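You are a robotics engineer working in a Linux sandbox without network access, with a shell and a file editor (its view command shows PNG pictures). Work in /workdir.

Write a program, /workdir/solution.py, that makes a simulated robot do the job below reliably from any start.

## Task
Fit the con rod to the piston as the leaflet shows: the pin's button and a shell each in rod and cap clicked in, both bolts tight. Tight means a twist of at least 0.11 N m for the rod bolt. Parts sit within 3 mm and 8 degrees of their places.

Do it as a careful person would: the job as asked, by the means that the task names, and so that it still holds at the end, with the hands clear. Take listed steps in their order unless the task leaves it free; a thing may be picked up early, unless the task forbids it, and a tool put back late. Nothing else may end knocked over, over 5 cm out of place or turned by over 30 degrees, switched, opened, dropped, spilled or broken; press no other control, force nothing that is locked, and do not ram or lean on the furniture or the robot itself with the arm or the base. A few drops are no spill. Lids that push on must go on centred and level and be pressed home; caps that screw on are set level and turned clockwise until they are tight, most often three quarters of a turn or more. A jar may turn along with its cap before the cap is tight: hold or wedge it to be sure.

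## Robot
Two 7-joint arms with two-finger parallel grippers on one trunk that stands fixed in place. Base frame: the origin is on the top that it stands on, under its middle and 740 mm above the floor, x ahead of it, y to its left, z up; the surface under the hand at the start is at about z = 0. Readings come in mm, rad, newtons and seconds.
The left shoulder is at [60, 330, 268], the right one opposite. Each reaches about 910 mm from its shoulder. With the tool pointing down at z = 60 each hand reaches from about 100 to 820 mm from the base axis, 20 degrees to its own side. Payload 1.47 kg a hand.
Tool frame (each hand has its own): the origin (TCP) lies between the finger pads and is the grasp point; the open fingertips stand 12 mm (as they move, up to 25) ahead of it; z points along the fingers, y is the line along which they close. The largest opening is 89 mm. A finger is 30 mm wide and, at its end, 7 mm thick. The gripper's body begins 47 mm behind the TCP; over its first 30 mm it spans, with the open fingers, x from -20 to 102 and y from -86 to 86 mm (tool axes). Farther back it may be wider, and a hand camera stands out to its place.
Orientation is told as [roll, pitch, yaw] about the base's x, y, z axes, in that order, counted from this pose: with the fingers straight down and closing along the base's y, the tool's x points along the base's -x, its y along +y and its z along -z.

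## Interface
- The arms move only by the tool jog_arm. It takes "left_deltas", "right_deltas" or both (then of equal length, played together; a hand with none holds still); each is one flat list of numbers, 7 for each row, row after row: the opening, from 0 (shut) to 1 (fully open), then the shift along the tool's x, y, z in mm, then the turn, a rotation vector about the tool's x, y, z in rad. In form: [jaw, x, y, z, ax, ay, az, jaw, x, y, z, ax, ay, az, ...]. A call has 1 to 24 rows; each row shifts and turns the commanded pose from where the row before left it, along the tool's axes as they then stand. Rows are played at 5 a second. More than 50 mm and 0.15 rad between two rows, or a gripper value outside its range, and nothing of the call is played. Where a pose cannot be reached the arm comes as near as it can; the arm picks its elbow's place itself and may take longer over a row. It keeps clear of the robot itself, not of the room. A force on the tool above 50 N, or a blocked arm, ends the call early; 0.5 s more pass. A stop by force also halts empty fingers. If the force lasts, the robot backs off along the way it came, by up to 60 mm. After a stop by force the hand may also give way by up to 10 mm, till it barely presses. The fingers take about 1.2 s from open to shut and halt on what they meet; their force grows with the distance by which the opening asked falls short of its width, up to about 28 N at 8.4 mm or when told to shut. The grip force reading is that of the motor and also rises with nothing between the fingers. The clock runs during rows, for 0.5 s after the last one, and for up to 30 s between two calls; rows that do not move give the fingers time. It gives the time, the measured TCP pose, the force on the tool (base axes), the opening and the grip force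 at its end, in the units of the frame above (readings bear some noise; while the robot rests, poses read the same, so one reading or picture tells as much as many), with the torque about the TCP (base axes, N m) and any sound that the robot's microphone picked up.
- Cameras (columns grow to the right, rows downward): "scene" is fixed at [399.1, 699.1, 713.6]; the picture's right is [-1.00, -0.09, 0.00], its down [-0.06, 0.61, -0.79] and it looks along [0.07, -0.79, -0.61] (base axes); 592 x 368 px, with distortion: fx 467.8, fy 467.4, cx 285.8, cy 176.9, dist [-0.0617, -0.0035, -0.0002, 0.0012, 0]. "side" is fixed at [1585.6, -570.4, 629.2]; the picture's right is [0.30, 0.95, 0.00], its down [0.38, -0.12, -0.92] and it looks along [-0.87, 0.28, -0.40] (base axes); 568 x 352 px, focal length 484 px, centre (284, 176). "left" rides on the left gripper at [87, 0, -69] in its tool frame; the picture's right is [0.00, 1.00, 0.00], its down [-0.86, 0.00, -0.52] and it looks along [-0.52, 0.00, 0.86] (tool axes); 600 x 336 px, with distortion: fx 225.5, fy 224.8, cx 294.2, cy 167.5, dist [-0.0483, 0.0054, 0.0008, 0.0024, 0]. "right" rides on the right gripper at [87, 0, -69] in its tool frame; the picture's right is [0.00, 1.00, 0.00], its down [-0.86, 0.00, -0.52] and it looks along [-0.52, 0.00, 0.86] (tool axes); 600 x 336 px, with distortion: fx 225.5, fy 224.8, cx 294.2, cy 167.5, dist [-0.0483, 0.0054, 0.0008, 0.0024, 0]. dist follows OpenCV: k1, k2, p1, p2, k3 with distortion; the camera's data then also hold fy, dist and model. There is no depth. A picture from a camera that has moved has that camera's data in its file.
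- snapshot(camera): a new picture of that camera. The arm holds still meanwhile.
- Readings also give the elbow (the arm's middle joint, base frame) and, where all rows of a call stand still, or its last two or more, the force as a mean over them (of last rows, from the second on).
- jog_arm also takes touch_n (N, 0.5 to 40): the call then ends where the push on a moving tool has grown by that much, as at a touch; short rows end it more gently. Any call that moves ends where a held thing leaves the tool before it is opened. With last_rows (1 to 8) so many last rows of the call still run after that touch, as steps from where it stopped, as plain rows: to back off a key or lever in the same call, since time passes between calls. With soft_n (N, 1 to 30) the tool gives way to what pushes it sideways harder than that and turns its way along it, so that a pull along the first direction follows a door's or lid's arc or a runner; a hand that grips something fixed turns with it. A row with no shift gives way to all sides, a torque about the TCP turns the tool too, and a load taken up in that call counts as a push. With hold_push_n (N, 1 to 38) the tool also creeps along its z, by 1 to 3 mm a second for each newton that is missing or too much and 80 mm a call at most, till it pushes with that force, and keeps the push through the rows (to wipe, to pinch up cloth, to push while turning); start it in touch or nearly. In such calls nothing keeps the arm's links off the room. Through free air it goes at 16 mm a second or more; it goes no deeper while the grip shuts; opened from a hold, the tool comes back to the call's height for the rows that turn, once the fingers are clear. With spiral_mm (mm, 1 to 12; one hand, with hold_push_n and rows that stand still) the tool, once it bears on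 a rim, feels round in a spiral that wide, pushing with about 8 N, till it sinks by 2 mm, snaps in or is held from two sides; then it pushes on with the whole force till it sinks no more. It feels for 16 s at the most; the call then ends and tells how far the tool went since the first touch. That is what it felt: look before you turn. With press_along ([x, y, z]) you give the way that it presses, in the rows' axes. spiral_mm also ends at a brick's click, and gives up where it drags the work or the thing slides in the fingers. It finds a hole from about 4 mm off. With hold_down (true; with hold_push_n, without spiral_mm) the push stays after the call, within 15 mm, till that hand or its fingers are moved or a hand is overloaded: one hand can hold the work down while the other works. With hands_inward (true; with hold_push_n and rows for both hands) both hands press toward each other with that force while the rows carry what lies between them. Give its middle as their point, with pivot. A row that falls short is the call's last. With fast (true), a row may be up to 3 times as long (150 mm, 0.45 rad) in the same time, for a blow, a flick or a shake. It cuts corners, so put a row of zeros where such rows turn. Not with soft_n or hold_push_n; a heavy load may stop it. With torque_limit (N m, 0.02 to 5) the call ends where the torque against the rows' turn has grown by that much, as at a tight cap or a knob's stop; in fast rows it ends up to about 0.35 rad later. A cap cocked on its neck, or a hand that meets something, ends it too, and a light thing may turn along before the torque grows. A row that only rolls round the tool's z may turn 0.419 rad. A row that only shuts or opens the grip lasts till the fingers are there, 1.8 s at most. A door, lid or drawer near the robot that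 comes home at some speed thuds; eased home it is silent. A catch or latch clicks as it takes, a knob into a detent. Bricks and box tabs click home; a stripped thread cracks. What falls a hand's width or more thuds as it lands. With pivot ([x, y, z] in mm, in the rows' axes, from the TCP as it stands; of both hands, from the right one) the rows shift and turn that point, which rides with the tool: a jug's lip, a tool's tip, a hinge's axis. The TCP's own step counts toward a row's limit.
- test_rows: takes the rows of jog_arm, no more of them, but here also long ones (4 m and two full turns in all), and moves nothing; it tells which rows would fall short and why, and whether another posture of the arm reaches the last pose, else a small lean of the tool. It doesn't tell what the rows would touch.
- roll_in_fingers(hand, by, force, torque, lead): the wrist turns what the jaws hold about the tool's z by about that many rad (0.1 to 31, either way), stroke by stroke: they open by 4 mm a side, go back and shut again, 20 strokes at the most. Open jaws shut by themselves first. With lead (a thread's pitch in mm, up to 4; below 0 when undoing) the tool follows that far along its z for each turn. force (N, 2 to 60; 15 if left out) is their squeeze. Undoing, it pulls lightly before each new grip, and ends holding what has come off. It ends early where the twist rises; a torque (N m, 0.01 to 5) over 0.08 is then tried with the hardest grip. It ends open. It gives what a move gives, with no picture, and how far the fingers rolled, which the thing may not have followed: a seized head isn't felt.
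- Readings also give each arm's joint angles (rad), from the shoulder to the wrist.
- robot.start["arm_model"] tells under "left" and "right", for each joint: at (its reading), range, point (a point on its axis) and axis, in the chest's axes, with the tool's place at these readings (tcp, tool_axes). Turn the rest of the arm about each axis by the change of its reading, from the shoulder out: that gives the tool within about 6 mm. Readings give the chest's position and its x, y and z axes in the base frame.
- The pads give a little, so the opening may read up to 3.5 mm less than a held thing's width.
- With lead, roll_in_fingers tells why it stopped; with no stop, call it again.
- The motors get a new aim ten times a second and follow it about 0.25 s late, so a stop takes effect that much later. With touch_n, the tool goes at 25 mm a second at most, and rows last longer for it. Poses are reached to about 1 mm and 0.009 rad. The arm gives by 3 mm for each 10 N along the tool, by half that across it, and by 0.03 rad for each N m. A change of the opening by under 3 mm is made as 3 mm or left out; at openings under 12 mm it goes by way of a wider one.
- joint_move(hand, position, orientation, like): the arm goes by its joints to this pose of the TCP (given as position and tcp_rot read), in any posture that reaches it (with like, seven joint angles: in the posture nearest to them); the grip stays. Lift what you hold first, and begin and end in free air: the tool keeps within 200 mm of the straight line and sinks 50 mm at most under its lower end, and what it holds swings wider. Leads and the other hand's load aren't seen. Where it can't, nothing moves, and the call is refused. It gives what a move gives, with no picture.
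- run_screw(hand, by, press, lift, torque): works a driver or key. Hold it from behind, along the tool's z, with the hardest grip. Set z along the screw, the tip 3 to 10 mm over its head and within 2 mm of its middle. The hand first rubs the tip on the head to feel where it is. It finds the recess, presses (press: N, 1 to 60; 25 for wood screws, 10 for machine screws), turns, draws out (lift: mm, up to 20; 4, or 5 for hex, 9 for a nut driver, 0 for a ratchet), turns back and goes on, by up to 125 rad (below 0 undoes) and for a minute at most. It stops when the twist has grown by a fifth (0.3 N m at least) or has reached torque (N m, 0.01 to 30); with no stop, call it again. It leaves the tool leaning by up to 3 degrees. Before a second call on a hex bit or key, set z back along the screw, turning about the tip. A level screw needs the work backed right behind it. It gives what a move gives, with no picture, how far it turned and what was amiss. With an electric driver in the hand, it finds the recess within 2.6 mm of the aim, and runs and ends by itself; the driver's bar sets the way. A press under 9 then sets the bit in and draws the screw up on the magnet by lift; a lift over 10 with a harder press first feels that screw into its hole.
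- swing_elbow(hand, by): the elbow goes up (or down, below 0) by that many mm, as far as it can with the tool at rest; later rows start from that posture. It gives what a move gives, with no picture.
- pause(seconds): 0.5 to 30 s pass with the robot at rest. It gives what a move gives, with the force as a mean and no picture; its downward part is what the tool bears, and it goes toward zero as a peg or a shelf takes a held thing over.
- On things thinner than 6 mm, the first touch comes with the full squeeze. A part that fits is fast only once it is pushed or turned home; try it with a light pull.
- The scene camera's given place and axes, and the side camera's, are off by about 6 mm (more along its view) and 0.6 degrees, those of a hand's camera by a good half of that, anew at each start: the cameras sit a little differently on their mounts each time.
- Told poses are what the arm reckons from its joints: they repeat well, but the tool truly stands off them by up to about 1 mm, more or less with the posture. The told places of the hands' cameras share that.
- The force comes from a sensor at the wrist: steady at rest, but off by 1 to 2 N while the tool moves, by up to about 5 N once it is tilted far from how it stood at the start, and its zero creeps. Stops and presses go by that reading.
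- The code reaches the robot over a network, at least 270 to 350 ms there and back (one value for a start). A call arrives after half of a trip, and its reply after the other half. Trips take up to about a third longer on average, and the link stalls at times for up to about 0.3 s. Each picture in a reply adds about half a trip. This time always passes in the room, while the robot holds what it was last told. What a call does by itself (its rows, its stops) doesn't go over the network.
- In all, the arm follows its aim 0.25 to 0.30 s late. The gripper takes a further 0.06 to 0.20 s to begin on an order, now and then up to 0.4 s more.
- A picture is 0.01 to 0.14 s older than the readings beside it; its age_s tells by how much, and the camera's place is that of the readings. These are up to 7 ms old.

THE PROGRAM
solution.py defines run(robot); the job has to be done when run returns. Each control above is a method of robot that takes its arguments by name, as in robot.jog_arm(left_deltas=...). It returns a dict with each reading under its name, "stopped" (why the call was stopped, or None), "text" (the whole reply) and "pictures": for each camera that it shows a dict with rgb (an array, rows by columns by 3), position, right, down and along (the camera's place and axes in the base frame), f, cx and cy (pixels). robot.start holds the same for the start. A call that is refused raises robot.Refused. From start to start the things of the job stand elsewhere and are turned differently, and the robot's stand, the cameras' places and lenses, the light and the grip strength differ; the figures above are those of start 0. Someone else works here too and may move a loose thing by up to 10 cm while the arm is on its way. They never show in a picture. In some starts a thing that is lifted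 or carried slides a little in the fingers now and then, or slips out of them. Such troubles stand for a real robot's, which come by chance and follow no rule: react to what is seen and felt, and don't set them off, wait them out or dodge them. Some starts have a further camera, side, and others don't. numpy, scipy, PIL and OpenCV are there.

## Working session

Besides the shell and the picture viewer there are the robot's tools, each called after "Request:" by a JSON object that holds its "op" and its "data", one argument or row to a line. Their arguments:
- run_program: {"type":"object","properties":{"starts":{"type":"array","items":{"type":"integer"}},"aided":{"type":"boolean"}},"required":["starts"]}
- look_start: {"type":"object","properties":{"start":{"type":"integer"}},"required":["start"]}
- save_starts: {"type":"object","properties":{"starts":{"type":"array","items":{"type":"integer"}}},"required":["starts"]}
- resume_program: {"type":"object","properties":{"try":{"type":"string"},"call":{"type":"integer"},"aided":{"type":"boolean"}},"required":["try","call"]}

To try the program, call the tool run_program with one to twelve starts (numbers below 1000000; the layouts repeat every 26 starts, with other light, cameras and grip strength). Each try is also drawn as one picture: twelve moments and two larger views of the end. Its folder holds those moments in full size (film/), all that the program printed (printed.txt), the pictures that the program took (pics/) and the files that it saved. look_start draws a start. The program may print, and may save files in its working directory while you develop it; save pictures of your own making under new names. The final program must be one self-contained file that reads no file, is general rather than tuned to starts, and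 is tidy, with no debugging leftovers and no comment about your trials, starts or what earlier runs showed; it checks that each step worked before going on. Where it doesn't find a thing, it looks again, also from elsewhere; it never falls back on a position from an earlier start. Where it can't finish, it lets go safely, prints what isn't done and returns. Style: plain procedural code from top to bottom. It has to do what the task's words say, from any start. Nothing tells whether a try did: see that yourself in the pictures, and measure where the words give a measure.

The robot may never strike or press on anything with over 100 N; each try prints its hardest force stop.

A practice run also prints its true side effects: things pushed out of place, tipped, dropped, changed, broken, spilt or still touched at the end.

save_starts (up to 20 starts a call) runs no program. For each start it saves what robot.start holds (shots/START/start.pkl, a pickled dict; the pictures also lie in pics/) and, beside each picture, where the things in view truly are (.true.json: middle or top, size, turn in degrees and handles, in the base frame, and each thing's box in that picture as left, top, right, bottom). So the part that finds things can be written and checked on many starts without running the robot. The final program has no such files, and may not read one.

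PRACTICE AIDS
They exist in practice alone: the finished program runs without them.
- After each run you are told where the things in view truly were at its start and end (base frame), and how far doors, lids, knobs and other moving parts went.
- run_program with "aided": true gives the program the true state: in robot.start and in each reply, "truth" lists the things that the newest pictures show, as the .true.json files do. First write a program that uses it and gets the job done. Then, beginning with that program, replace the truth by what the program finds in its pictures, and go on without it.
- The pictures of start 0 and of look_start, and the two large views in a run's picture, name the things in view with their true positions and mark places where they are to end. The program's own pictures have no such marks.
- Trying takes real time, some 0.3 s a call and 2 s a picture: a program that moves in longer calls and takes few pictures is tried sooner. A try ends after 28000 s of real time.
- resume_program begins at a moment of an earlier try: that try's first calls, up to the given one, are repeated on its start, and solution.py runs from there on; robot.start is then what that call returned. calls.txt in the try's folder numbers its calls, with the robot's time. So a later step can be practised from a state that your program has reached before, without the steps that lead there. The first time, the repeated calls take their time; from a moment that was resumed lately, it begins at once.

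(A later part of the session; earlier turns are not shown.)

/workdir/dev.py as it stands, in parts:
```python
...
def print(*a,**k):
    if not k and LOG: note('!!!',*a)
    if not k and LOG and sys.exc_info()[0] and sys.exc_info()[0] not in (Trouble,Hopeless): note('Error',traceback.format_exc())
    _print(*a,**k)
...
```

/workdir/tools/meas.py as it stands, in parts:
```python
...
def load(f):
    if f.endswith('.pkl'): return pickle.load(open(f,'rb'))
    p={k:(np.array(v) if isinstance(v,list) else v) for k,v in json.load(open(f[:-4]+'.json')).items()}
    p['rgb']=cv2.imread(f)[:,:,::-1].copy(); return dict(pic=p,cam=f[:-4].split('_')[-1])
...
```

```bash
cd /workdir && n=$(grep -n "===== 8" runs/051_start275/log.txt | cut -d: -f1); sed -n "$n,+120p" runs/051_start275/log.txt | grep -v "joint [lr]" | cut -c1-220; ls runs/051_start275/dbg | tail -8
```

```text
===== 8 the shell in the cap call 354 513s
360 jog_a l l: 2 [285.2 371.1 139.4] f [-0.3 0.4 -0.2] g 38.0  
361 snapshot left
  # review [bri0 56 cap0 25 bol0 25 bol0 25] 
  # identify bright shell 0 0.57 [285. 372. 12.] [ 0. -0. -0.1] TRUE [0.1 0. 0.7] tilt 0/0 [0.69 0.7 ] 
362 jog_a l l: 4 [284.8 371.5 76.9] f [-0.3 0.4 0.2] g 38.0  
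363 snapshot left
  # identify bright shell 0 0.59 [285. 372. 12.] [ 0. -0.1 -0.3] TRUE [0.1 0.1 1. ] tilt 0/0 [0.72 0.75] 
364 jog_a l l: 1 [284.8 371.5 77.2] f [-0.3 0.4 -0.1] g 38.0  
365 jog_a l l: 13 touc: 5 [285.0 371.6 27.1] f [-0.4 0.5 -0.1] g 38.0  
366 jog_a l l: 2 [285.0 371.5 26.9] f [-0.4 0.3 0.1] g 22.1  
367 jog_a l l: 7 [285.0 371.1 95.0] f [-0.6 0.5 -0.5] g 22.1  
368 snapshot left
  # examine bright shell [-0.1 0. -0.2 -0.1 -0.1 -0.1] TRUE [-0. -0.1 0.2] tilt 0/0 [0.82] 
  # take bright shell left [0] 2.0 11s
  # fetch left 1.2 [ 0.  0.02 -1. ] 12s
375 jog_a l l: 5 touc: 12 [267.1 -106.1 77.6] f [-0.6 0.3 -0.2] g 22.1  
376 snapshot left
  # examine bright shell [-0.  0. -0. -0.1 0. -0. ] TRUE [ 0.2 -0.1 -0.2] tilt 1/1 [0.6] 
377 jog_a l l: 2 touc: 12 [264.0 -115.4 74.7] f [-0.4 0.3 -0.3] g 22.1  
378 snapshot left
  # examine bright shell [ 0.  0.  0. -0.  0.1 -0. ] TRUE [ 0. -0.  0.1] tilt 10/10 [0.64] 
379 jog_a l l: 1 [264.9 -112.5 74.2] f [-0.6 0.2 -0.5] g 22.1  
380 jog_a l l: 1 [264.2 -113.3 75.3] f [-0.3 0.4 -0.6] g 22.1  
381 jog_a l l: 1 [264.3 -111.6 74.1] f [-0.5 0.4 -0.4] g 22.1  
382 jog_a l l: 13 touc: 4 [266.5 -108.1 39.0] f [-0.5 -0.3 0.3] g 22.1 stopped in row 13 left hand: touch 
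383 jog_a l l: 2 [266.5 -108.1 39.0] f [-0.4 0.4 0.2] g 37.7  
384 jog_a l l: 5 [263.3 -114.9 94.2] f [-0.5 0.2 -0.4] g 37.7  
  # insert bright shell [0. 0. 2.] 28s
385 jog_a r r: 2 [190.1 -555.1 438.3] f [-0.7 -0.4 0.2] g 0.0  
396 snapshot right
397 jog_a r r: 5 touc: 12 [265.4 -108.3 51.9] f [-1.0 0.0 0.3] g 0.0  
398 jog_a r r: 1 [265.2 -108.2 52.8] f [-0.7 0.0 0.2] g 0.0  
399 jog_a r r: 1 [265.2 -108.2 52.8] f [-0.5 0.1 0.4] g 0.0  
400 jog_a r r: 3 touc: 30 [265.6 -108.4 47.6] f [-0.4 0.2 0.1] g 0.0  
401 jog_a r r: 23 touc: 30 [266.4 -108.1 42.0] f [-0.6 0.0 0.2] g 0.0 stopped in row 10 right hand: touch 
402 jog_a r r: 8 [265.1 -109.6 108.2] f [-1.0 0.1 -0.3] g 0.0  
  # press bright shell 0.8 38s
403 jog_a r r: 2 [265.2 -109.5 108.0] f [-0.7 -0.1 0.1] g 0.0  
410 snapshot right
411 jog_a r r: 5 touc: 12 [267.1 -110.6 51.8] f [-1.0 -0.4 0.1] g 0.0  
412 jog_a r r: 1 [266.7 -110.4 50.7] f [-0.9 -0.4 0.1] g 0.0  
413 jog_a r r: 2 touc: 33 [266.6 -110.0 46.9] f [-0.8 -0.1 0.3] g 0.0  
414 jog_a r r: 23 touc: 33 [268.1 -109.1 42.0] f [-0.2 -0.4 3.0] g 0.0 stopped in row 11 right hand: touch 
415 jog_a r r: 7 [264.8 -107.8 105.3] f [-0.9 -0.2 -0.2] g 0.0  
  # press bright shell 0.7 8s
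416 jog_a r r: 2 [264.7 -107.9 105.2] f [-0.6 0.0 0.0] g 0.0  
418 snapshot right
419 jog_a r r: 5 touc: 12 [266.9 -109.1 50.4] f [-0.8 -0.6 0.4] g 0.0  
420 jog_a r r: 2 touc: 36 [267.1 -108.8 47.1] f [-0.6 -0.5 0.5] g 0.0  
421 jog_a r r: 23 touc: 36 [267.0 -108.7 42.0] f [-1.7 -1.4 4.2] g 0.0 stopped in row 11 right hand: touch 
422 jog_a r r: 7 [266.5 -110.4 104.7] f [-0.7 -0.4 0.1] g 0.0  
  # press bright shell 1.1 5s
!!! Stopped: the bright shell did not click in. Not done: the shell in the cap the cap on the rod the first bolt the second bolt tightening the first bolt tightening the second bolt
===== end 569s
336_examine.png
336_refresh.png
348_refresh.png
361_identify.png
363_identify.png
368_examine.png
376_examine.png
378_examine.png
```

```bash
cd /workdir && cat src/65_fit_in.py
```

```text
# ----------------------------------------------------------------------------------------------
# Putting parts into their seats
# ----------------------------------------------------------------------------------------------
# How far each thing in the fixture may have shifted and turned since it was last seen, along and about its own axes.
PLAY = {"fixture": ((0, 0, 0), (0, 0, 0)), "piston": ((0.3, 0.3, 0), (0, 0, 1.0)), "rod": ((0.5, 0.7, 0.5), (0.4, 0.4, 1.0)),
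        "pin": ((0.3, 0.3, 1.0), (0, 0, 0)), "lined cap": ((0.5, 0.5, 0.5), (0.5, 0.5, 1.0))}
# For each part: the push at which its way in ends (N), how far beyond that end it is told to go, and how far short it may stop (mm).
STROKES = {"rod": (6, 5, 9), "pin": (6, 0, 4), "button": (5, 3, 5.5), "dowel": (4, 3, 2.5), "copper shell": (4, 3, 2.5),
           "bright shell": (4, 3, 2.5), "lined cap": (7, 5, 2.5), "bolt": (5, 0, 8)}
BOSS_PLAY, PIN_PLAY = rad(4.8), rad(1.5)  # how far the rod turns before the piston follows, without the pin and with it
LEADING = {**{kind: (0, 0, 0) for kind in STROKES}, "pin": (0, 0, -31.3), "dowel": (0, 0, -8), "bolt": (0, 0, -47.7)}


def fitted(name):
    return S["fitted"][name][1]


def set_fitted(name, kind, T):
    S["fitted"][name] = kind, T
    if kind in ("rod", "lined cap", "bolt"):
        S["obstacles"][name] = boxes(kind, T)


def fitted_prisms(but=None):
    return [p for name, (kind, T) in S["fitted"].items() if name not in ("leaflet", but) for p in placed(T, PRISMS[kind])]


def refresh(view):
    """Fits the things in the fixture to a view, and gives the shift by which this arm in this posture sees them all."""
    names = [name for name in PLAY if name in S["fitted"]]
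    blocks = [freedoms(view["tool"][:3, 3], np.eye(3), (0.8, 0.8, 0.8), (0.15, 0.15, 0.15))]
    blocks += [freedoms(fitted(name)[:3, 3], fitted(name)[:3, :3], *PLAY[name]) for name in names]

    def only(*numbers):
        return np.concatenate([ways * (number in numbers) for number, ways in enumerate(blocks)])

    sights = [(view, SHAPES[name], fitted(name), only(0, number), view["gripper"] + fitted_prisms(name)) for number, name in enumerate(names, 1)]
    amount, quality = max((align(sights, search) for search in (False, True)), key=lambda found: found[1])
    if quality < 0.15:
        return np.eye(4)
    for number, name in enumerate(names, 1):
        set_fitted(name, name, displaced(fitted(name), amount @ only(number)))
    return displaced(view["tool"], amount @ only(0)) @ inv(view["tool"])


def in_fixture(name, offset):
    """A seat on a thing in the fixture: a function that gives its pose, as a view shows it if one is passed."""
    return lambda view=None: (refresh(view) if view else np.eye(4)) @ fitted(name) @ offset


def in_cap(view=None):
    """The seat of the shell in the cap, which lies on the bench."""
    cap = find("cap")
    if view:
        seen = judge([read_bench(view)], cap)
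        if seen and seen["score"] < 0.12:
            review([view], centre(cap), 130)
            raise Trouble("the cap is not where it was")
        set_loose([seen if seen and part is cap else part for part in S["loose"]])
    return known("cap")["T"] @ UPSIDE_DOWN


def feel(hand, way, push, radius):
    """Presses along a way and feels round in a spiral until what the hand holds sinks in."""
    play(hand, [np.r_[S["jaw"][hand], np.zeros(6)]] * 2, hold_push_n=push, spiral_mm=radius, press_along=(way @ pose(hand)[:3, :3]).tolist())
    S["aim"][hand] = pose(hand)


def snapped():
    return any("snap" in sound or "click" in sound for sound in S["heard"])


def lead_in(hand, kind, seat, spin):
    """Aims what a hand holds at its seat and leads it in; tells whether it went in, or else draws it back."""
    way, (push, beyond, slack) = WAYS[kind], STROKES[kind]
    there = seat()

    def tool_at(station):
        return there @ spin @ station @ inv(S["held"][hand]["part"])

    def short():
        return (inv(there) @ pose(hand) @ S["held"][hand]["part"])[2, 3] - way[-1][2, 3]

    for attempt in range(3):
        for _ in range(3):
            glide(hand, tool_at(way[0]), step=12, touch_n=12)
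            there = seat(examine(hand))
            if np.all(np.less(gap_between(pose(hand), tool_at(way[0])), (3, 0.06))):
                break
        glide(hand, tool_at(way[0]))
        if len(way) > 2 and line(hand, tool_at(way[1]), step=8, touch_n=6):
            continue
        settle(hand, tool_at(way[-2]), apply(S["held"][hand]["part"], LEADING[kind]))
        play(hand, rows_between(hand, tool_at(way[-2]), tool_at(shift(z=-beyond) @ way[-1]), 3), touch_n=push)
        if short() > slack and kind != "rod":
            feel(hand, -there[:3, 2], push + 2, 2.5 + attempt)
        for firm in (12, 17) if kind == "button" and short() <= slack else ():
            if not snapped():
                line(hand, moved(pose(hand), -(firm + 6) * there[:3, 2]), step=2, touch_n=firm)
        if short() <= slack:
            return True
        glide(hand, moved(commanded(hand), (way[-2][2, 3] - way[-1][2, 3] - short() + 6) * there[:3, 2]), step=6)
    glide(hand, tool_at(way[0]), step=12)
    return False


def may_be_in(kind, seat):
    """Whether a part that has left the fingers was right above its seat then, or well inside one that lies level."""
    place = apply(inv(seat), S["places"][kind][0]) - MIDDLE[kind]
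    halfway = (WAYS[kind][-2][2, 3] + WAYS[kind][-1][2, 3]) / 2
    return norm(place[:2]) < 10 + SIZE[kind] / 8 and (seat[2, 2] > 0.9 or place[2] < halfway)


def insert(name, kind, seat):
    """Fetches a part, leads it into its seat, lets go and notes where it was left.

    A part that will not go in is put down, to be taken anew. If one slips out at its seat, the next press tells whether it fell in."""
    option = fetch(kind, seat())
    hand, S["heard"] = option["hand"], []
    try:
        went_in = lead_in(take_up(option), kind, seat, option["turn"])
    except Trouble:
        if hand in S["held"] or not may_be_in(kind, seat()):
            raise
        went_in = True
    if not went_in:
        glide(hand, option["poses"][0], step=12)
        put_down(hand, prospects(kind, seat()))
        raise Trouble(f"the {kind} did not go into its seat")
    left_at = inv(seat()) @ pose(hand) @ S["held"][hand]["part"] if hand in S["held"] else WAYS[kind][-1]
    let_go(hand, option["hold"]["open"])
    set_fitted(name, kind, seat() @ shift(z=left_at[2, 3]))
    S["to fit"].remove(kind)
    glide(hand, pose(hand) @ shift(z=-55), step=12)


def missing(name):
    """Notes that a part is not in its seat after all, and gives the trouble to raise."""
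    kind, T = S["fitted"].pop(name)
    S["obstacles"].pop(name, None)
    S["to fit"].append(kind)
    lose(kind, T[:3, 3])
    return Trouble(f"the {kind} is not in its seat")


def press(name, kind, seat, tips, push):
    """Inserts a part if it is not there yet, and presses shut fingertips on it along its seat's axis; tells how far short of its place it then is."""
    if name not in S["fitted"]:
        insert(name, kind, seat)
    way = [shift(z=max((inv(seat()) @ fitted(name))[2, 3], 0) + 9), shift()]
    option = cheapest([{**o, "cost": o["cost"] + hold["cost"]} for hold in tips for o in place_options(seat(), SPINS[kind], way, hold, S["fitted"])])
    if not option:
        raise Hopeless(f"no hand gets to the {kind} to press it")
    set_gap(option["hand"], 0)
    hand, first = take_up(option), option["poses"][0]
    there = seat(look(hand))
    aim, end = (there @ option["turn"] @ station @ inv(option["hold"]["part"]) for station in way)
    glide(hand, aim, step=12, touch_n=12)
    settle(hand, aim)
    near, deep = (moved(end, height * there[:3, 2]) for height in (6, -push - 3))
    if not play(hand, rows_between(hand, aim, near, 2.5), touch_n=push):
        play(hand, rows_between(hand, near, deep, max(1.2, (push + 10) / 23)), touch_n=push)
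    short = (pose(hand)[:3, 3] - end[:3, 3]) @ there[:3, 2]
    set_fitted(name, kind, seat() @ shift(z=max(short, 0)))
    glide(hand, aim, first, step=10)
    if short < -4:
        raise missing(name)
    return short


def push_home(name, kind, seat, tips, pushes):
    """Presses a part, more firmly each time, until it stands home."""
    if all(press(name, kind, seat, tips, push) > 2.8 for push in pushes):
        raise Hopeless(f"the {kind} does not go home")
    set_fitted(name, kind, seat())


def click_home(kind, seat, tips, push):
    """Presses a part, more firmly each time, until it has been heard to snap in and stands home."""
    for extra in (0, 3, 6):
        if press(kind, kind, seat, tips, push + extra) < 3 and snapped():
            return set_fitted(kind, kind, seat())
    raise Hopeless(f"the {kind} did not click in")


def turned_round():
    """Whether the piston stands the other way round than it did at first."""
    return (inv(S["F"]) @ fitted("piston"))[0, 0] < 0


def lower_rod(hand, down):
    """Sets the rod down on its rests, and tells whether it got there.

    A piston that hangs on it may land on the rim of its ring; it is then lifted again and swung a little aside."""
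    for attempt in range(12):
        aim = frame(down[:3, 3], rot(0.004 * min(attempt, 4) * heading(2.4 * attempt)) @ down[:3, :3])
        line(hand, moved(aim, 18 * EZ), step=4, touch_n=30)
        settle(hand, moved(aim, 18 * EZ))
        line(hand, moved(aim, -4 * EZ), step=2, touch_n=14)
        if pose(hand)[2, 3] > down[2, 3] + 2.5:
            feel(hand, -EZ, 8, 3)
        if pose(hand)[2, 3] < down[2, 3] + 2.5:
            return True
    return False


def turn_round():
    """Lifts the rod off its rests by its big end, turns it half round and sets it down again; the piston goes along.

    Without the pin, the small end drives the piston between its bosses, with some play that has to be made up for."""
    seat, hold = in_fixture("rod", np.eye(4)), holds((0, 0, -25.4), EY, -EZ, 11, 24, (0,), margin=5)[0]
    options = []
    for half in (np.pi, -np.pi):
        angles = [*np.linspace(0, half, 4), half + np.sign(half) * (PIN_PLAY if "pin" in S["fitted"] else BOSS_PLAY), half]
        way = [shift(z=60), shift(), *[shift(z=18) @ turn(EZ, angle) for angle in angles], HALF_TURN, shift(z=60) @ HALF_TURN]
        for G in SPINS["rod"]:
            poses = [seat() @ G @ station @ inv(hold["part"]) for station in way]
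            options.append({"poses": poses, "cost": passage(poses, [hold["width"]], ASSEMBLY)})
    option = cheapest(options)
    if not option:
        raise Hopeless("no hand gets to the rod to turn it")
    set_gap(option["hand"], hold["open"])
    hand, planned = take_up(option), seat()
    above, grasp, *turning, down, _ = seat(look(hand)) @ inv(planned) @ np.array(option["poses"])
    glide(hand, above, blend(above, grasp, 0.7))
    settle(hand, blend(above, grasp, 0.7))
    if line(hand, grasp, step=4, touch_n=5) or abs(set_gap(hand, 0) - hold["width"] + 1) > 4:
        set_gap(hand, hold["open"])
        line(hand, above)
        raise Trouble("the fingers did not get hold of the rod")
    for _ in range(2):
        line(hand, turning[0], step=4, touch_n=30)
    stopped = line(hand, *turning[1:], torque_limit=1.0)
    if reading(hand, "finger_gap") < hold["width"] - 7:
        line(hand, moved(pose(hand), 60 * EZ), step=12)
        raise Hopeless("the rod has left the fingers while it was turned")
    if stopped:
        line(hand, turning[0])
        down = grasp
    seated = lower_rod(hand, down)
    set_gap(hand, hold["open"])
    line(hand, moved(pose(hand), 60 * EZ), step=12)
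    if not seated:
        raise Hopeless("the rod does not go back onto its rests")
    if stopped:
        raise Trouble(f"the rod could not be turned ({stopped})")
    for name in {"piston", "rod", "pin", "button"} & set(S["fitted"]):
        set_fitted(name, name, S["F"] @ HALF_TURN @ inv(S["F"]) @ fitted(name))


def tighten(name, seat):
    """Turns a bolt down by its head, and tells whether the twist rose to what is asked."""
    hold = holds((0, 0, 13.8), EX, -EZ, 11, 15, (0,), margin=6)[0]
    option = cheapest(place_options(seat(), SPINS["bolt"], [shift(z=45), shift()], hold, [name]))
    if not option:
        raise Hopeless(f"no hand gets to the {name}")
    set_gap(option["hand"], hold["open"])
    hand = take_up(option)
    glide(hand, option["poses"][1])
    there = seat(look(hand))
    proud = (inv(seat()) @ fitted(name))[2, 3]
    grasp = there @ option["turn"] @ inv(hold["part"])
    glide(hand, moved(grasp, (proud + 22) * EZ))
    settle(hand, moved(grasp, (proud + 22) * EZ))
    for _ in range(5):
        line(hand, frame(grasp[:3, 3] + proud * EZ, commanded(hand)[:3, :3]), step=3, touch_n=5)
        reply = call("roll_in_fingers", hand=hand, by=20, force=15, torque=0.16, lead=1.25)
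        S["aim"][hand], S["jaw"][hand] = pose(hand), reading(hand, "finger_gap") / FULL_GAP
        tight = "rose to the torque" in (reply["stopped"] or "")
        set_gap(hand, hold["open"])
        if tight:
            break
        proud = max(proud - 3.2, 0)
    glide(hand, moved(pose(hand), 50 * EZ), step=12)
    return tight
```

```bash
cd /workdir && cat > /tmp/v.py <<'E'
import pickle,cv2,numpy as np,sys
run=sys.argv[1]; ims=[]
for n in sys.argv[2:]:
    d=pickle.load(open(f'runs/{run}/views/{n}.pkl','rb')); im=cv2.imdecode(d['view']['rgb'],1)[:,:,::-1]
    im=cv2.resize((255*(im[110:336,170:430]/255.)**.7).astype(np.uint8),None,fx=2,fy=2,interpolation=cv2.INTER_CUBIC); cv2.putText(im,n,(5,20),0,.6,(0,255,255),2); ims.append(im)
    print(n,[(t['name'][:8],t['centre'],t['yaw'],t['tilt']) for t in d['truth'] if t['name'] in('rod cap','bright bearing shell')])
    for p in d['S']['loose']:
        if p['kind']=='cap': print('   est',p['rest'],round(p['score'],2),p['T'][:3,3].round(1),p['T'][:3,2].round(2),p['T'][:3,0].round(2))
while len(ims)%3: ims.append(ims[0]*0)
cv2.imwrite('v/t.png',np.vstack([np.hstack(ims[i:i+3]) for i in range(0,len(ims),3)]))
E
python3 /tmp/v.py 051_start275 368 376 378 396 410 418; grep -n "RESTS" src/45_shapes.py; sed -n 1,88p src/45_shapes.py | grep -n -A12 "^RESTS"
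```

```text
368 [('rod cap', [265.0, -110.0, 17.0], 63.0, 0), ('bright b', [285.0, 371.0, 80.0], 178.0, 0)]
   est 0 0.25 [ 267.1 -105.7   37.7] [ 0.    0.02 -1.  ] [0.45 0.89 0.02]
376 [('rod cap', [265.0, -110.0, 17.0], 63.0, 0), ('bright b', [267.0, -106.0, 63.0], -117.0, 1)]
   est 0 0.25 [ 267.1 -105.7   37.7] [ 0.    0.02 -1.  ] [0.45 0.89 0.02]
378 [('rod cap', [265.0, -110.0, 17.0], 63.0, 0), ('bright b', [265.0, -113.0, 60.0], -117.0, 10)]
   est 0 0.36 [ 266.2 -108.9   35.1] [ 0.07  0.16 -0.98] [0.44 0.88 0.18]
396 [('rod cap', [267.0, -109.0, 17.0], 63.0, 0), ('bright b', [268.0, -107.0, 22.0], -117.0, 8)]
   est 0 0.33 [ 266.9 -108.    34.7] [ 0.06  0.12 -0.99] [0.44 0.89 0.13]
410 [('rod cap', [268.0, -108.0, 17.0], 63.0, 0), ('bright b', [269.0, -106.0, 22.0], -117.0, 8)]
   est 0 0.39 [ 266.2 -107.    33.6] [ 0.04  0.08 -1.  ] [0.45 0.89 0.09]
418 [('rod cap', [267.0, -109.0, 17.0], 63.0, 0), ('bright b', [268.0, -107.0, 22.0], -117.0, 8)]
   est 0 0.35 [ 267.1 -109.4   33.6] [ 0.02  0.05 -1.  ] [0.46 0.89 0.06]
75:SHELL_RESTS = [(shift(z=25.1), 180, 0), (shift(z=11) @ ON_SIDE, 360, 1), (UPSIDE_DOWN, 180, 1)]
76:CAP_RESTS = [(shift(z=CAP_HEIGHT) @ UPSIDE_DOWN, 180, 0), (shift(z=12) @ ON_SIDE, 360, 1), (np.eye(4), 180, 1)]
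77:RESTS = {"rod": [(shift(z=12) @ ON_SIDE @ shift(z=79), 360, 0)],
83:         "copper shell": SHELL_RESTS, "bright shell": SHELL_RESTS, "cap": CAP_RESTS, "lined cap": CAP_RESTS,
85:MIDDLE = {kind: (SHAPES[kind]["edges"][:, 0].min(axis=0) + SHAPES[kind]["edges"][:, 0].max(axis=0)) / 2 for kind in RESTS}
77:RESTS = {"rod": [(shift(z=12) @ ON_SIDE @ shift(z=79), 360, 0)],
78-         "pin": [(shift(z=26) @ ON_SIDE, 180, 0), (shift(z=12) @ ON_SIDE, 180, 0), (shift(z=31.5), 0, 1),
79-                 *[(shift(z=31.3 * np.cos(tilt) + 11.9 * np.sin(tilt)) @ turn(EX, tilt), 360, 1.2) for tilt in rad([80, 70, 55])]],
80-         "button": [(np.eye(4), 0, 0), (shift(z=20) @ UPSIDE_DOWN, 0, 0.3), (shift(z=9.5) @ turn(EX, rad(57)) @ shift(z=-10), 360, 0.3),
81-                    (shift(z=12) @ ON_SIDE @ shift(z=-12), 360, 1)],
82-         "dowel": [(shift(z=8), 0, 0), (shift(z=6) @ ON_SIDE, 180, 1)],
83-         "copper shell": SHELL_RESTS, "bright shell": SHELL_RESTS, "cap": CAP_RESTS, "lined cap": CAP_RESTS,
84-         "bolt": [(shift(z=6.4) @ turn(EX, rad(85)) @ shift(z=17), 360, 0)]}
85-MIDDLE = {kind: (SHAPES[kind]["edges"][:, 0].min(axis=0) + SHAPES[kind]["edges"][:, 0].max(axis=0)) / 2 for kind in RESTS}
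86-# How red each part looks and how bright beside the mat, as logarithms.
87-TINTS = {"rod": (0, -0.3), "cap": (0, -0.4), "lined cap": (0, -0.25), "pin": (0, 0.15), "button": (0, 0.4), "dowel": (-0.12, -0.45),
88-         "copper shell": (0.38, -0.3), "bright shell": (0, 0.05), "bolt": (-0.1, -0.8)}
```

View /workdir/v/t.png

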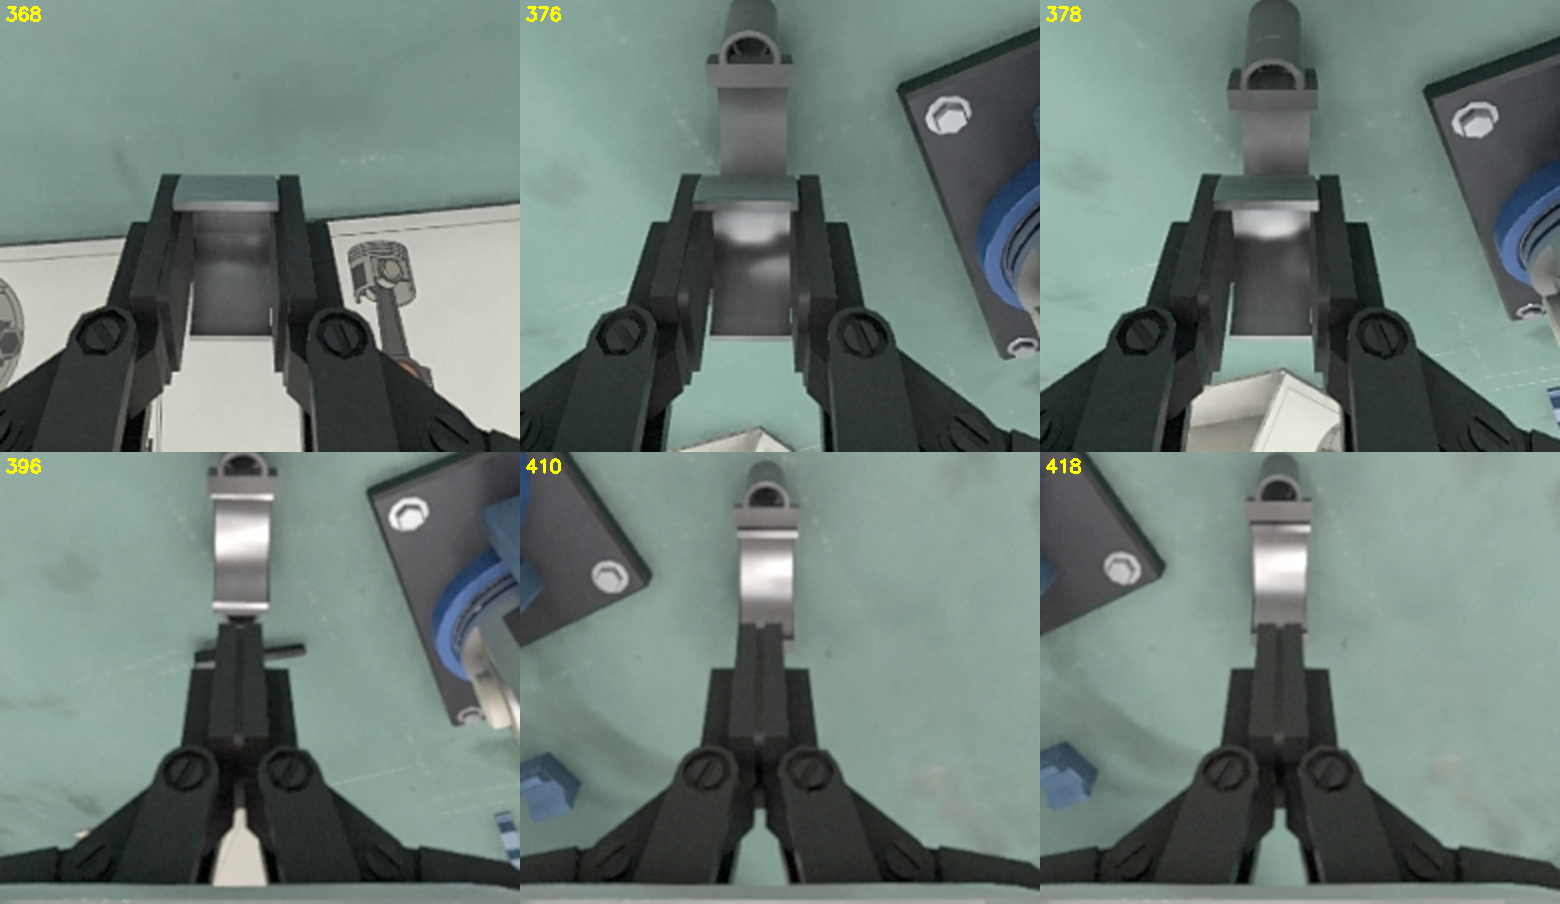

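```bash
cd /workdir && cat src/57_find.py
```

```text
# ----------------------------------------------------------------------------------------------
# Finding the loose parts
# ----------------------------------------------------------------------------------------------
def solid_prisms(solid):
    """An obstacle as prisms, in slices so that it still shows where it reaches behind a camera."""
    T, half, radius = solid
    levels = np.linspace(-half[2], half[2], int(half[2] / 25) + 2)
    return placed(T, [tube(*zs, radius) if radius else cuboid(*zip(-half[:2], half[:2]), zs) for zs in zip(levels, levels[1:])])


def standing(skip=()):
    """Prisms of all that stands on the bench for good, or has been fitted, and can hide a part."""
    found = [p for name in (*ROBOT, "cartons") for solid in S["obstacles"][name] for p in solid_prisms(solid)]
    return found + [p for name, (kind, T) in S["fitted"].items() if name not in skip for p in placed(T, PRISMS[kind])]


def arm_mask(view):
    mask = silhouette(view, view["gripper"])
    depth = apply(inv(view["camera"]), view["arms"][:, :3])[:, 2]
    for ball in view["arms"][depth > view["arms"][:, 3]]:
        across = axes(ball[:3] - view["camera"][:3, 3], EY + 0.3 * EX)[:, :2]
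        cv2.fillConvexPoly(mask, np.round(project(view, ball[:3] + circle(ball[3] + 4) @ across.T)).astype(np.int32), 1)
    return mask


def read_bench(view):
    """Adds to a view which pixels show free bench top, and how much each differs from the mat (0 to 1)."""
    blue, green, bright = colours(view)
    rows, columns = green.shape
    pixels = np.stack(np.meshgrid(np.arange(0, columns, 4), np.arange(0, rows, 4)), axis=2) + 1.5
    spots = apply(inv(S["F"]), sight(view, pixels, 0))[..., :2]
    bench = np.all((spots > BENCH_LOW) & (spots < BENCH_HIGH), axis=2).astype(np.uint8)
    covered = cv2.dilate(arm_mask(view) | silhouette(view, standing()), np.ones((5, 5), np.uint8))
    free = (cv2.resize(bench, None, fx=4, fy=4, interpolation=cv2.INTER_NEAREST)[:rows, :columns] > 0) & (covered == 0)
    mat = free & ~blue & (green > 0.6 * np.median(green[free])) if free.any() else free
    usual = []
    for layer in (green, bright):
        small = [cv2.resize((mat * a).astype(np.float32), None, fx=0.25, fy=0.25, interpolation=cv2.INTER_AREA) for a in (layer, 1)]
        total, share = (cv2.GaussianBlur(a, (0, 0), 3.5) + 0.01 * cv2.GaussianBlur(a, (0, 0), 15) + 1e-5 * a.mean() for a in small)
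        usual.append(cv2.resize(total / np.maximum(share, 1e-12), (columns, rows)))
    greyer = np.clip(((usual[0] - green) / np.maximum(usual[0], 0.15) - 0.25) / 0.5, 0, 1)
    lit = np.clip((np.abs(bright - usual[1]) - 0.2) / 0.5, 0, 1)
    view.update(free=free.astype(np.float32), green=green, shade=bright - usual[1], foreign=((1 - (1 - greyer) * (1 - lit)) * free * ~blue).astype(np.float32))
    return view


def find_leaflet(views):
    """The leaflet's pose, from a pale board that has the green mat before it and beside it, and how well that fits."""
    evidence = []
    for view in map(read_bench, views):
        usual = np.percentile(view["green"][view["free"] > 0], 75) if view["free"].any() else 1.0
        mat = np.clip(view["green"] / usual * 4 - 1.5, 0, 1).astype(np.float32)
        evidence.append((view, [(1 - mat) * view["free"] - 2 * mat, (2 * mat - 1) * view["free"]]))
    marks = [(x, -95 + 0.577 * z, z, 0) for x in (-200, -100, 0, 100, 200) for z in (10, 80, 160, 250)]
    marks += [(x, -108, 0, 1) for x in np.arange(-200, 201, 40)] + [(s * 222, y, 0, 1) for s in SIDES for y in (-100, -80)]
    ahead = np.arctan2(S["F"][1, 0], S["F"][0, 0])
    T, score = best_place(evidence, marks, ahead + rad(np.arange(-50, 51, 2)))
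    return fit(views, SHAPES["leaflet"], T, freedoms(T[:3, 3], np.eye(3), (5, 5, 0), (0, 0, 1.2)))[0], score


def surface_points(kind):
    """Points spread over a part's surface, in its own frame."""
    found = []
    for p in PRISMS[kind]:
        grid = np.stack(np.meshgrid(*[np.arange(a + 0.7, b, 1.5) for a, b in zip(p["a"].min(axis=0), p["a"].max(axis=0))]), axis=2).reshape(-1, 2)
        grid = grid[within(p, grid)]
        levels = np.linspace(p["low"] + 0.5, p["high"] - 0.5, int((p["high"] - p["low"]) / 1.5) + 1)
        found.append(apply(p["T"], np.c_[np.tile(grid, (len(levels), 1)), np.repeat(levels, len(grid))]))
    found = np.concatenate(found)
    return found[RANDOM.permutation(len(found))[:2500]]


POINTS = {kind: surface_points(kind) for kind in RESTS}
SIZE = {kind: norm(POINTS[kind] - MIDDLE[kind], axis=1).max() for kind in RESTS}


def stencil(view, kind, T, scale):
    """A part's outline in a view shrunk by scale, with a band round it, and the pixel of its first corner."""
    pixels = (project(view, apply(T, POINTS[kind])) + 0.5) / scale - 0.5
    corner = np.floor(pixels.min(axis=0)).astype(int) - 4
    cells = np.round(pixels - corner).astype(int)
    inside = np.zeros(cells.max(axis=0)[::-1] + 5, np.uint8)
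    inside[cells[:, 1], cells[:, 0]] = 1
    inside = cv2.morphologyEx(inside, cv2.MORPH_CLOSE, np.ones((3, 3), np.uint8))
    return inside.astype(np.float32), (cv2.dilate(inside, np.ones((7, 7), np.uint8)) - inside).astype(np.float32), corner


def cut(image, first, size):
    return sample(image, np.stack(np.meshgrid(np.arange(size[0]), np.arange(size[1])), axis=2) + first)


def guesses(view, wanted, near=None, radius=0.0):
    """Poses at which parts of the wanted kinds and rests would explain a patch that differs from the mat."""
    labels, _ = ndimage.label(ndimage.binary_closing(view["foreign"] > 0.5, iterations=2))
    found = []
    for number, box in enumerate(ndimage.find_objects(labels), 1):
        pixels = np.argwhere(labels[box] == number)[:, ::-1] + [box[1].start, box[0].start]
        spot = sight(view, pixels.mean(axis=0), 12)
        ray = spot - view["camera"][:3, 3]
        grain = (ray @ view["camera"][:3, 2]) / view["focal"][0]
        if grain > 2.6 or -ray[2] < 0.45 * norm(ray) or (near is not None and norm((spot - near)[:2]) > radius + 40):
            continue
        scale = max(1.0, 1.5 / grain)
        shrunk = [cv2.resize(view[name], None, fx=1 / scale, fy=1 / scale, interpolation=cv2.INTER_AREA) for name in ("foreign", "free")]
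        low, high = pixels.min(axis=0) / scale, pixels.max(axis=0) / scale
        for kind, rest in wanted:
            lying, period, rarity = RESTS[kind][rest]
            span = 1.3 * SIZE[kind] / grain / scale + 8
            first = np.minimum(low - span, high - 1.7 * span).astype(int)
            seen, known = (cut(image, first, np.maximum(high + span, low + 1.7 * span) - first) for image in shrunk)
            tries = []
            for angle in rad(np.arange(0, period or 1, 10 if SIZE[kind] > 28 else 15)):
                T = turn(EZ, angle) @ lying
                T = moved(T, (spot - apply(T, MIDDLE[kind])) * [1, 1, 0])
                inside, band, corner = stencil(view, kind, T, scale)
                if not 0.2 < len(pixels) / scale ** 2 / inside.sum() < (60 if rarity < 1 else 3) or np.any(np.greater(inside.shape, seen.shape)):
                    break
                hit, spill, shown = (cv2.matchTemplate(a, b, cv2.TM_CCORR) for a, b in ((seen, inside), (seen, band), (known, inside)))
                overlap = hit / (0.7 * shown + 0.3 * inside.sum() + spill)
                row, column = np.unravel_index(overlap.argmax(), overlap.shape)
                middle = apply(T, MIDDLE[kind])
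                there = sight(view, project(view, middle) + (first + [column, row] - corner) * scale, middle[2])
                tries.append({"overlap": overlap[row, column], "kind": kind, "rest": rest, "T": moved(T, there - middle)})
            found += sorted(tries, key=lambda guess: -guess["overlap"])[:1]
    return [guess for guess in found if guess["overlap"] > 0.3]


def centre(part):
    return apply(part["T"], MIDDLE[part["kind"]])


def looks(views, part):
    """How well a part covers what differs from the mat, how much of it is seen, and how red and how bright it is."""
    sums = np.zeros(5)
    for view in views:
        if framed(view, project(view, centre(part)), 0):
            scale = max(1.0, 250 / norm(centre(part) - view["camera"][:3, 3]))
            inside, band, corner = stencil(view, part["kind"], part["T"], scale)
            area = (np.stack(np.meshgrid(*[np.arange(n) for n in inside.shape[::-1]]), axis=2) + corner + 0.5) * scale - 0.5
            foreign, free, green, shade = (sample(view[name], area) for name in ("foreign", "free", "green", "shade"))
            hit = foreign * inside
            sums += np.array([hit.sum(), (free * inside).sum(), (foreign * band).sum(), (hit * green).sum(), (hit * shade).sum()]) * scale ** 2
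    hit, shown, spill, green, shade = sums
    return hit / (shown + spill + 5), shown, -green / (hit + 1), shade / (hit + 1)


def judge(views, part):
    """The part fitted to the views that show it, with a score from 0 to 1; None if they show too little of it."""
    views = [view for view in views if framed(view, project(view, centre(part)), -10)]
    if looks(views, part)[1] < 25:
        return None
    model = SHAPES[part["kind"]]
    level = fit(views, model, part["T"], freedoms(centre(part), np.eye(3), (2, 2, 0.7), (0, 0, 5)))
    leaning = fit(views, model, level[0], freedoms(centre(part), np.eye(3), (1, 1, 1.5), (5, 5, 3)))
    T, quality = leaning if leaning[1] > level[1] + 0.05 else level
    return {**part, "T": T, "score": quality * likeness(views, {**part, "T": T})}


def identify(views, part):
    """Like judge, but unless the part fits very well as it is, it is tried in all the ways that it can lie."""
    kind, best = part["kind"], judge(views, part)
    if not best or best["score"] > 0.45:
        return best
    ahead, target = (best["T"] @ inv(RESTS[kind][part["rest"]][0]))[:3, 0], project(views[-1], apply(best["T"], POINTS[kind])).mean(axis=0)
    for rest, (lying, period, rarity) in enumerate(RESTS[kind]):
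        for angle in rad(np.arange(0, period or 1, 15 if SIZE[kind] < 20 else 180)) if rarity <= 1 or kind in S["dropped"] else ():
            T = turn(EZ, angle + np.arctan2(ahead[1], ahead[0])) @ lying
            middle = apply(T, POINTS[kind].mean(axis=0))
            guess = {**part, "rest": rest, "T": moved(T, sight(views[-1], target, middle[2]) - middle)}
            other = judge(views, guess) if likeness(views, guess) > best["score"] else None
            best = other if other and other["score"] > best["score"] + 0.02 else best
    return best


def floating(part):
    """Whether a pin is meant to lie in its cradle or to lean, with nothing there that could bear it."""
    propped = part["kind"] == "pin" and part["rest"] not in (1, 2)
    return propped and distances(apply(part["T"], POINTS["pin"][:300]), S["obstacles"]["holders"] + S["obstacles"]["posts"]).min() > 6


def likeness(views, part):
    if floating(part):
        return 0.0
    overlap, shown, red, shade = looks(views, part)
    (usual_red, usual_shade), rarity = TINTS[part["kind"]], RESTS[part["kind"]][part["rest"]][2]
    tint = np.exp(-((red - usual_red) / 0.25) ** 2 - ((shade - usual_shade) / 0.7 / (1 + rarity)) ** 2)
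    return overlap * tint * shown / (shown + 25) * (1 - 0.15 * rarity)


def clashing(views, a, b):
    """Whether two parts claim the same patch, on the bench or in all the views that show them."""
    if norm(centre(a) - centre(b)) > SIZE[a["kind"]] + SIZE[b["kind"]] + 40:
        return False
    points = [apply(part["T"], POINTS[part["kind"]][:400]) for part in (a, b)]

    def shared(flats):
        gaps = cdist(*[flat[:, :2] for flat in flats])
        return max(np.mean(gaps.min(axis=0) < 3), np.mean(gaps.min(axis=1) < 3))

    seen = [shared([sight(view, project(view, p), 0) for p in points]) for view in views if framed(view, project(view, centre(a)), 0)]
    return shared(points) > 0.25 or min(seen, default=0) > 0.6


def boxes(kind, T):
    return [block(T @ p["T"], (*p["a"].min(axis=0), p["low"]), (*p["a"].max(axis=0), p["high"])) for p in PRISMS[kind]]


def set_loose(parts):
    kinds = [part["kind"] for part in parts]
    S["loose"] = [{**part, "name": f"loose {part['kind']} {kinds[:number].count(part['kind'])}"} for number, part in enumerate(parts)]
    S["obstacles"] = {name: solids for name, solids in S["obstacles"].items() if not name.startswith("loose")}
    S["obstacles"].update({part["name"]: boxes(part["kind"], part["T"]) for part in S["loose"]})


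def trust(part):
    """A part's score, lessened for each miss at that place."""
    return part["score"] * 0.75 ** sum(kind == part["kind"] and norm(place - centre(part)) < 25 for kind, place in S["misses"])


def review(views, near=None, radius=0.0):
    """Brings the list of loose parts up to date with these views, near a point or all over the bench."""
    views = [read_bench(view) for view in views]
    wanted = [(kind, rest) for kind in set(S["to fit"]) for rest, (_, _, rarity) in enumerate(RESTS[kind]) if rarity < 1 or kind in S["dropped"]]
    fresh = []
    for guess in sorted((g for view in views for g in guesses(view, wanted, near, radius)), key=lambda g: -g["overlap"]):
        if not any((g["kind"], g["rest"]) == (guess["kind"], guess["rest"]) and norm(centre(g) - centre(guess)) < 6 for g in fresh):
            fresh.append(guess)
    found, kept = [], []
    for part in S["loose"]:
        close = near is not None and norm((centre(part) - near)[:2]) < radius
        found.append(close and judge(views, part) or {**part, "score": min(part["score"], 0.25)})
    for like, guess in sorted(((likeness(views, guess), guess) for guess in fresh), key=lambda entry: -entry[0]):
        if like > 0.22 and not any(part["score"] > 0.7 * like and clashing(views, part, guess) for part in found):
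            found += filter(None, [judge(views, guess)])
    for part in sorted(found, key=lambda p: -p["score"] * SIZE[p["kind"]] ** 0.35):
        same = sum(other["kind"] == part["kind"] and trust(other) >= trust(part) for other in kept)
        if part["score"] > 0.1 and same < S["to fit"].count(part["kind"]) and not any(clashing(views, part, other) for other in kept):
            kept.append(part)
    set_loose(kept)
```

```bash
cd /workdir && for f in runs/04[689]*/log.txt runs/051*/log.txt; do awk '/===== 8/,/===== 9/' $f | grep "examine bright" | tail -1 | sed 's/.*tilt \([0-9]*\)\/.*/\1/'; done | sort -n | uniq -c | tr '\n' ';'; echo; for f in runs/04[689]*/log.txt runs/051*/log.txt; do awk '/===== 7/,/===== 8/' $f | grep "examine copper" | tail -1 | sed 's/.*tilt \([0-9]*\)\/.*/\1/'; done | sort -n | uniq -c | tr '\n' ';'; echo; python3 - <<'E'
import json,glob,collections
c=collections.Counter()
for f in glob.glob('shots/*/pics/*scene*.true.json'):
    d=json.load(open(f)); d=d if isinstance(d,list) else d.get('things',d)
    for t in d:
        if t['name'] in('rod cap','con rod','copper bearing shell','bright bearing shell'): c[t['name'],t.get('tilt')]+=1
print(c)
E
grep -h "press bright\|press copper" runs/04[689]*/log.txt runs/051*/log.txt | awk '{print $3, $5}' | sort | uniq -c | tr '\n' ';'
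```

```text
     39 0;      5 1;      1 2;      1 3;      1 10;
     34 0;     11 1;      2 2;
Counter({('con rod', 90): 40, ('rod cap', 0): 40, ('copper bearing shell', 0): 40, ('bright bearing shell', 0): 39, ('bright bearing shell', 11): 1})
      2 bright -0.0;      4 bright -0.1;      2 bright -0.2;      1 bright -0.3;      3 bright -0.4;      1 bright -0.5;      2 bright 0.0;      5 bright 0.1;      5 bright 0.2;      4 bright 0.3;      5 bright 0.4;      4 bright 0.5;      1 bright 0.6;      6 bright 0.7;      2 bright 0.8;      2 bright 1.1;      3 copper -0.1;      4 copper -0.2;      1 copper -0.4;      3 copper 0.0;      4 copper 0.1;      4 copper 0.2;      9 copper 0.3;      8 copper 0.4;      6 copper 0.5;      2 copper 0.6;      2 copper 0.8;      1 copper 1.6;
```

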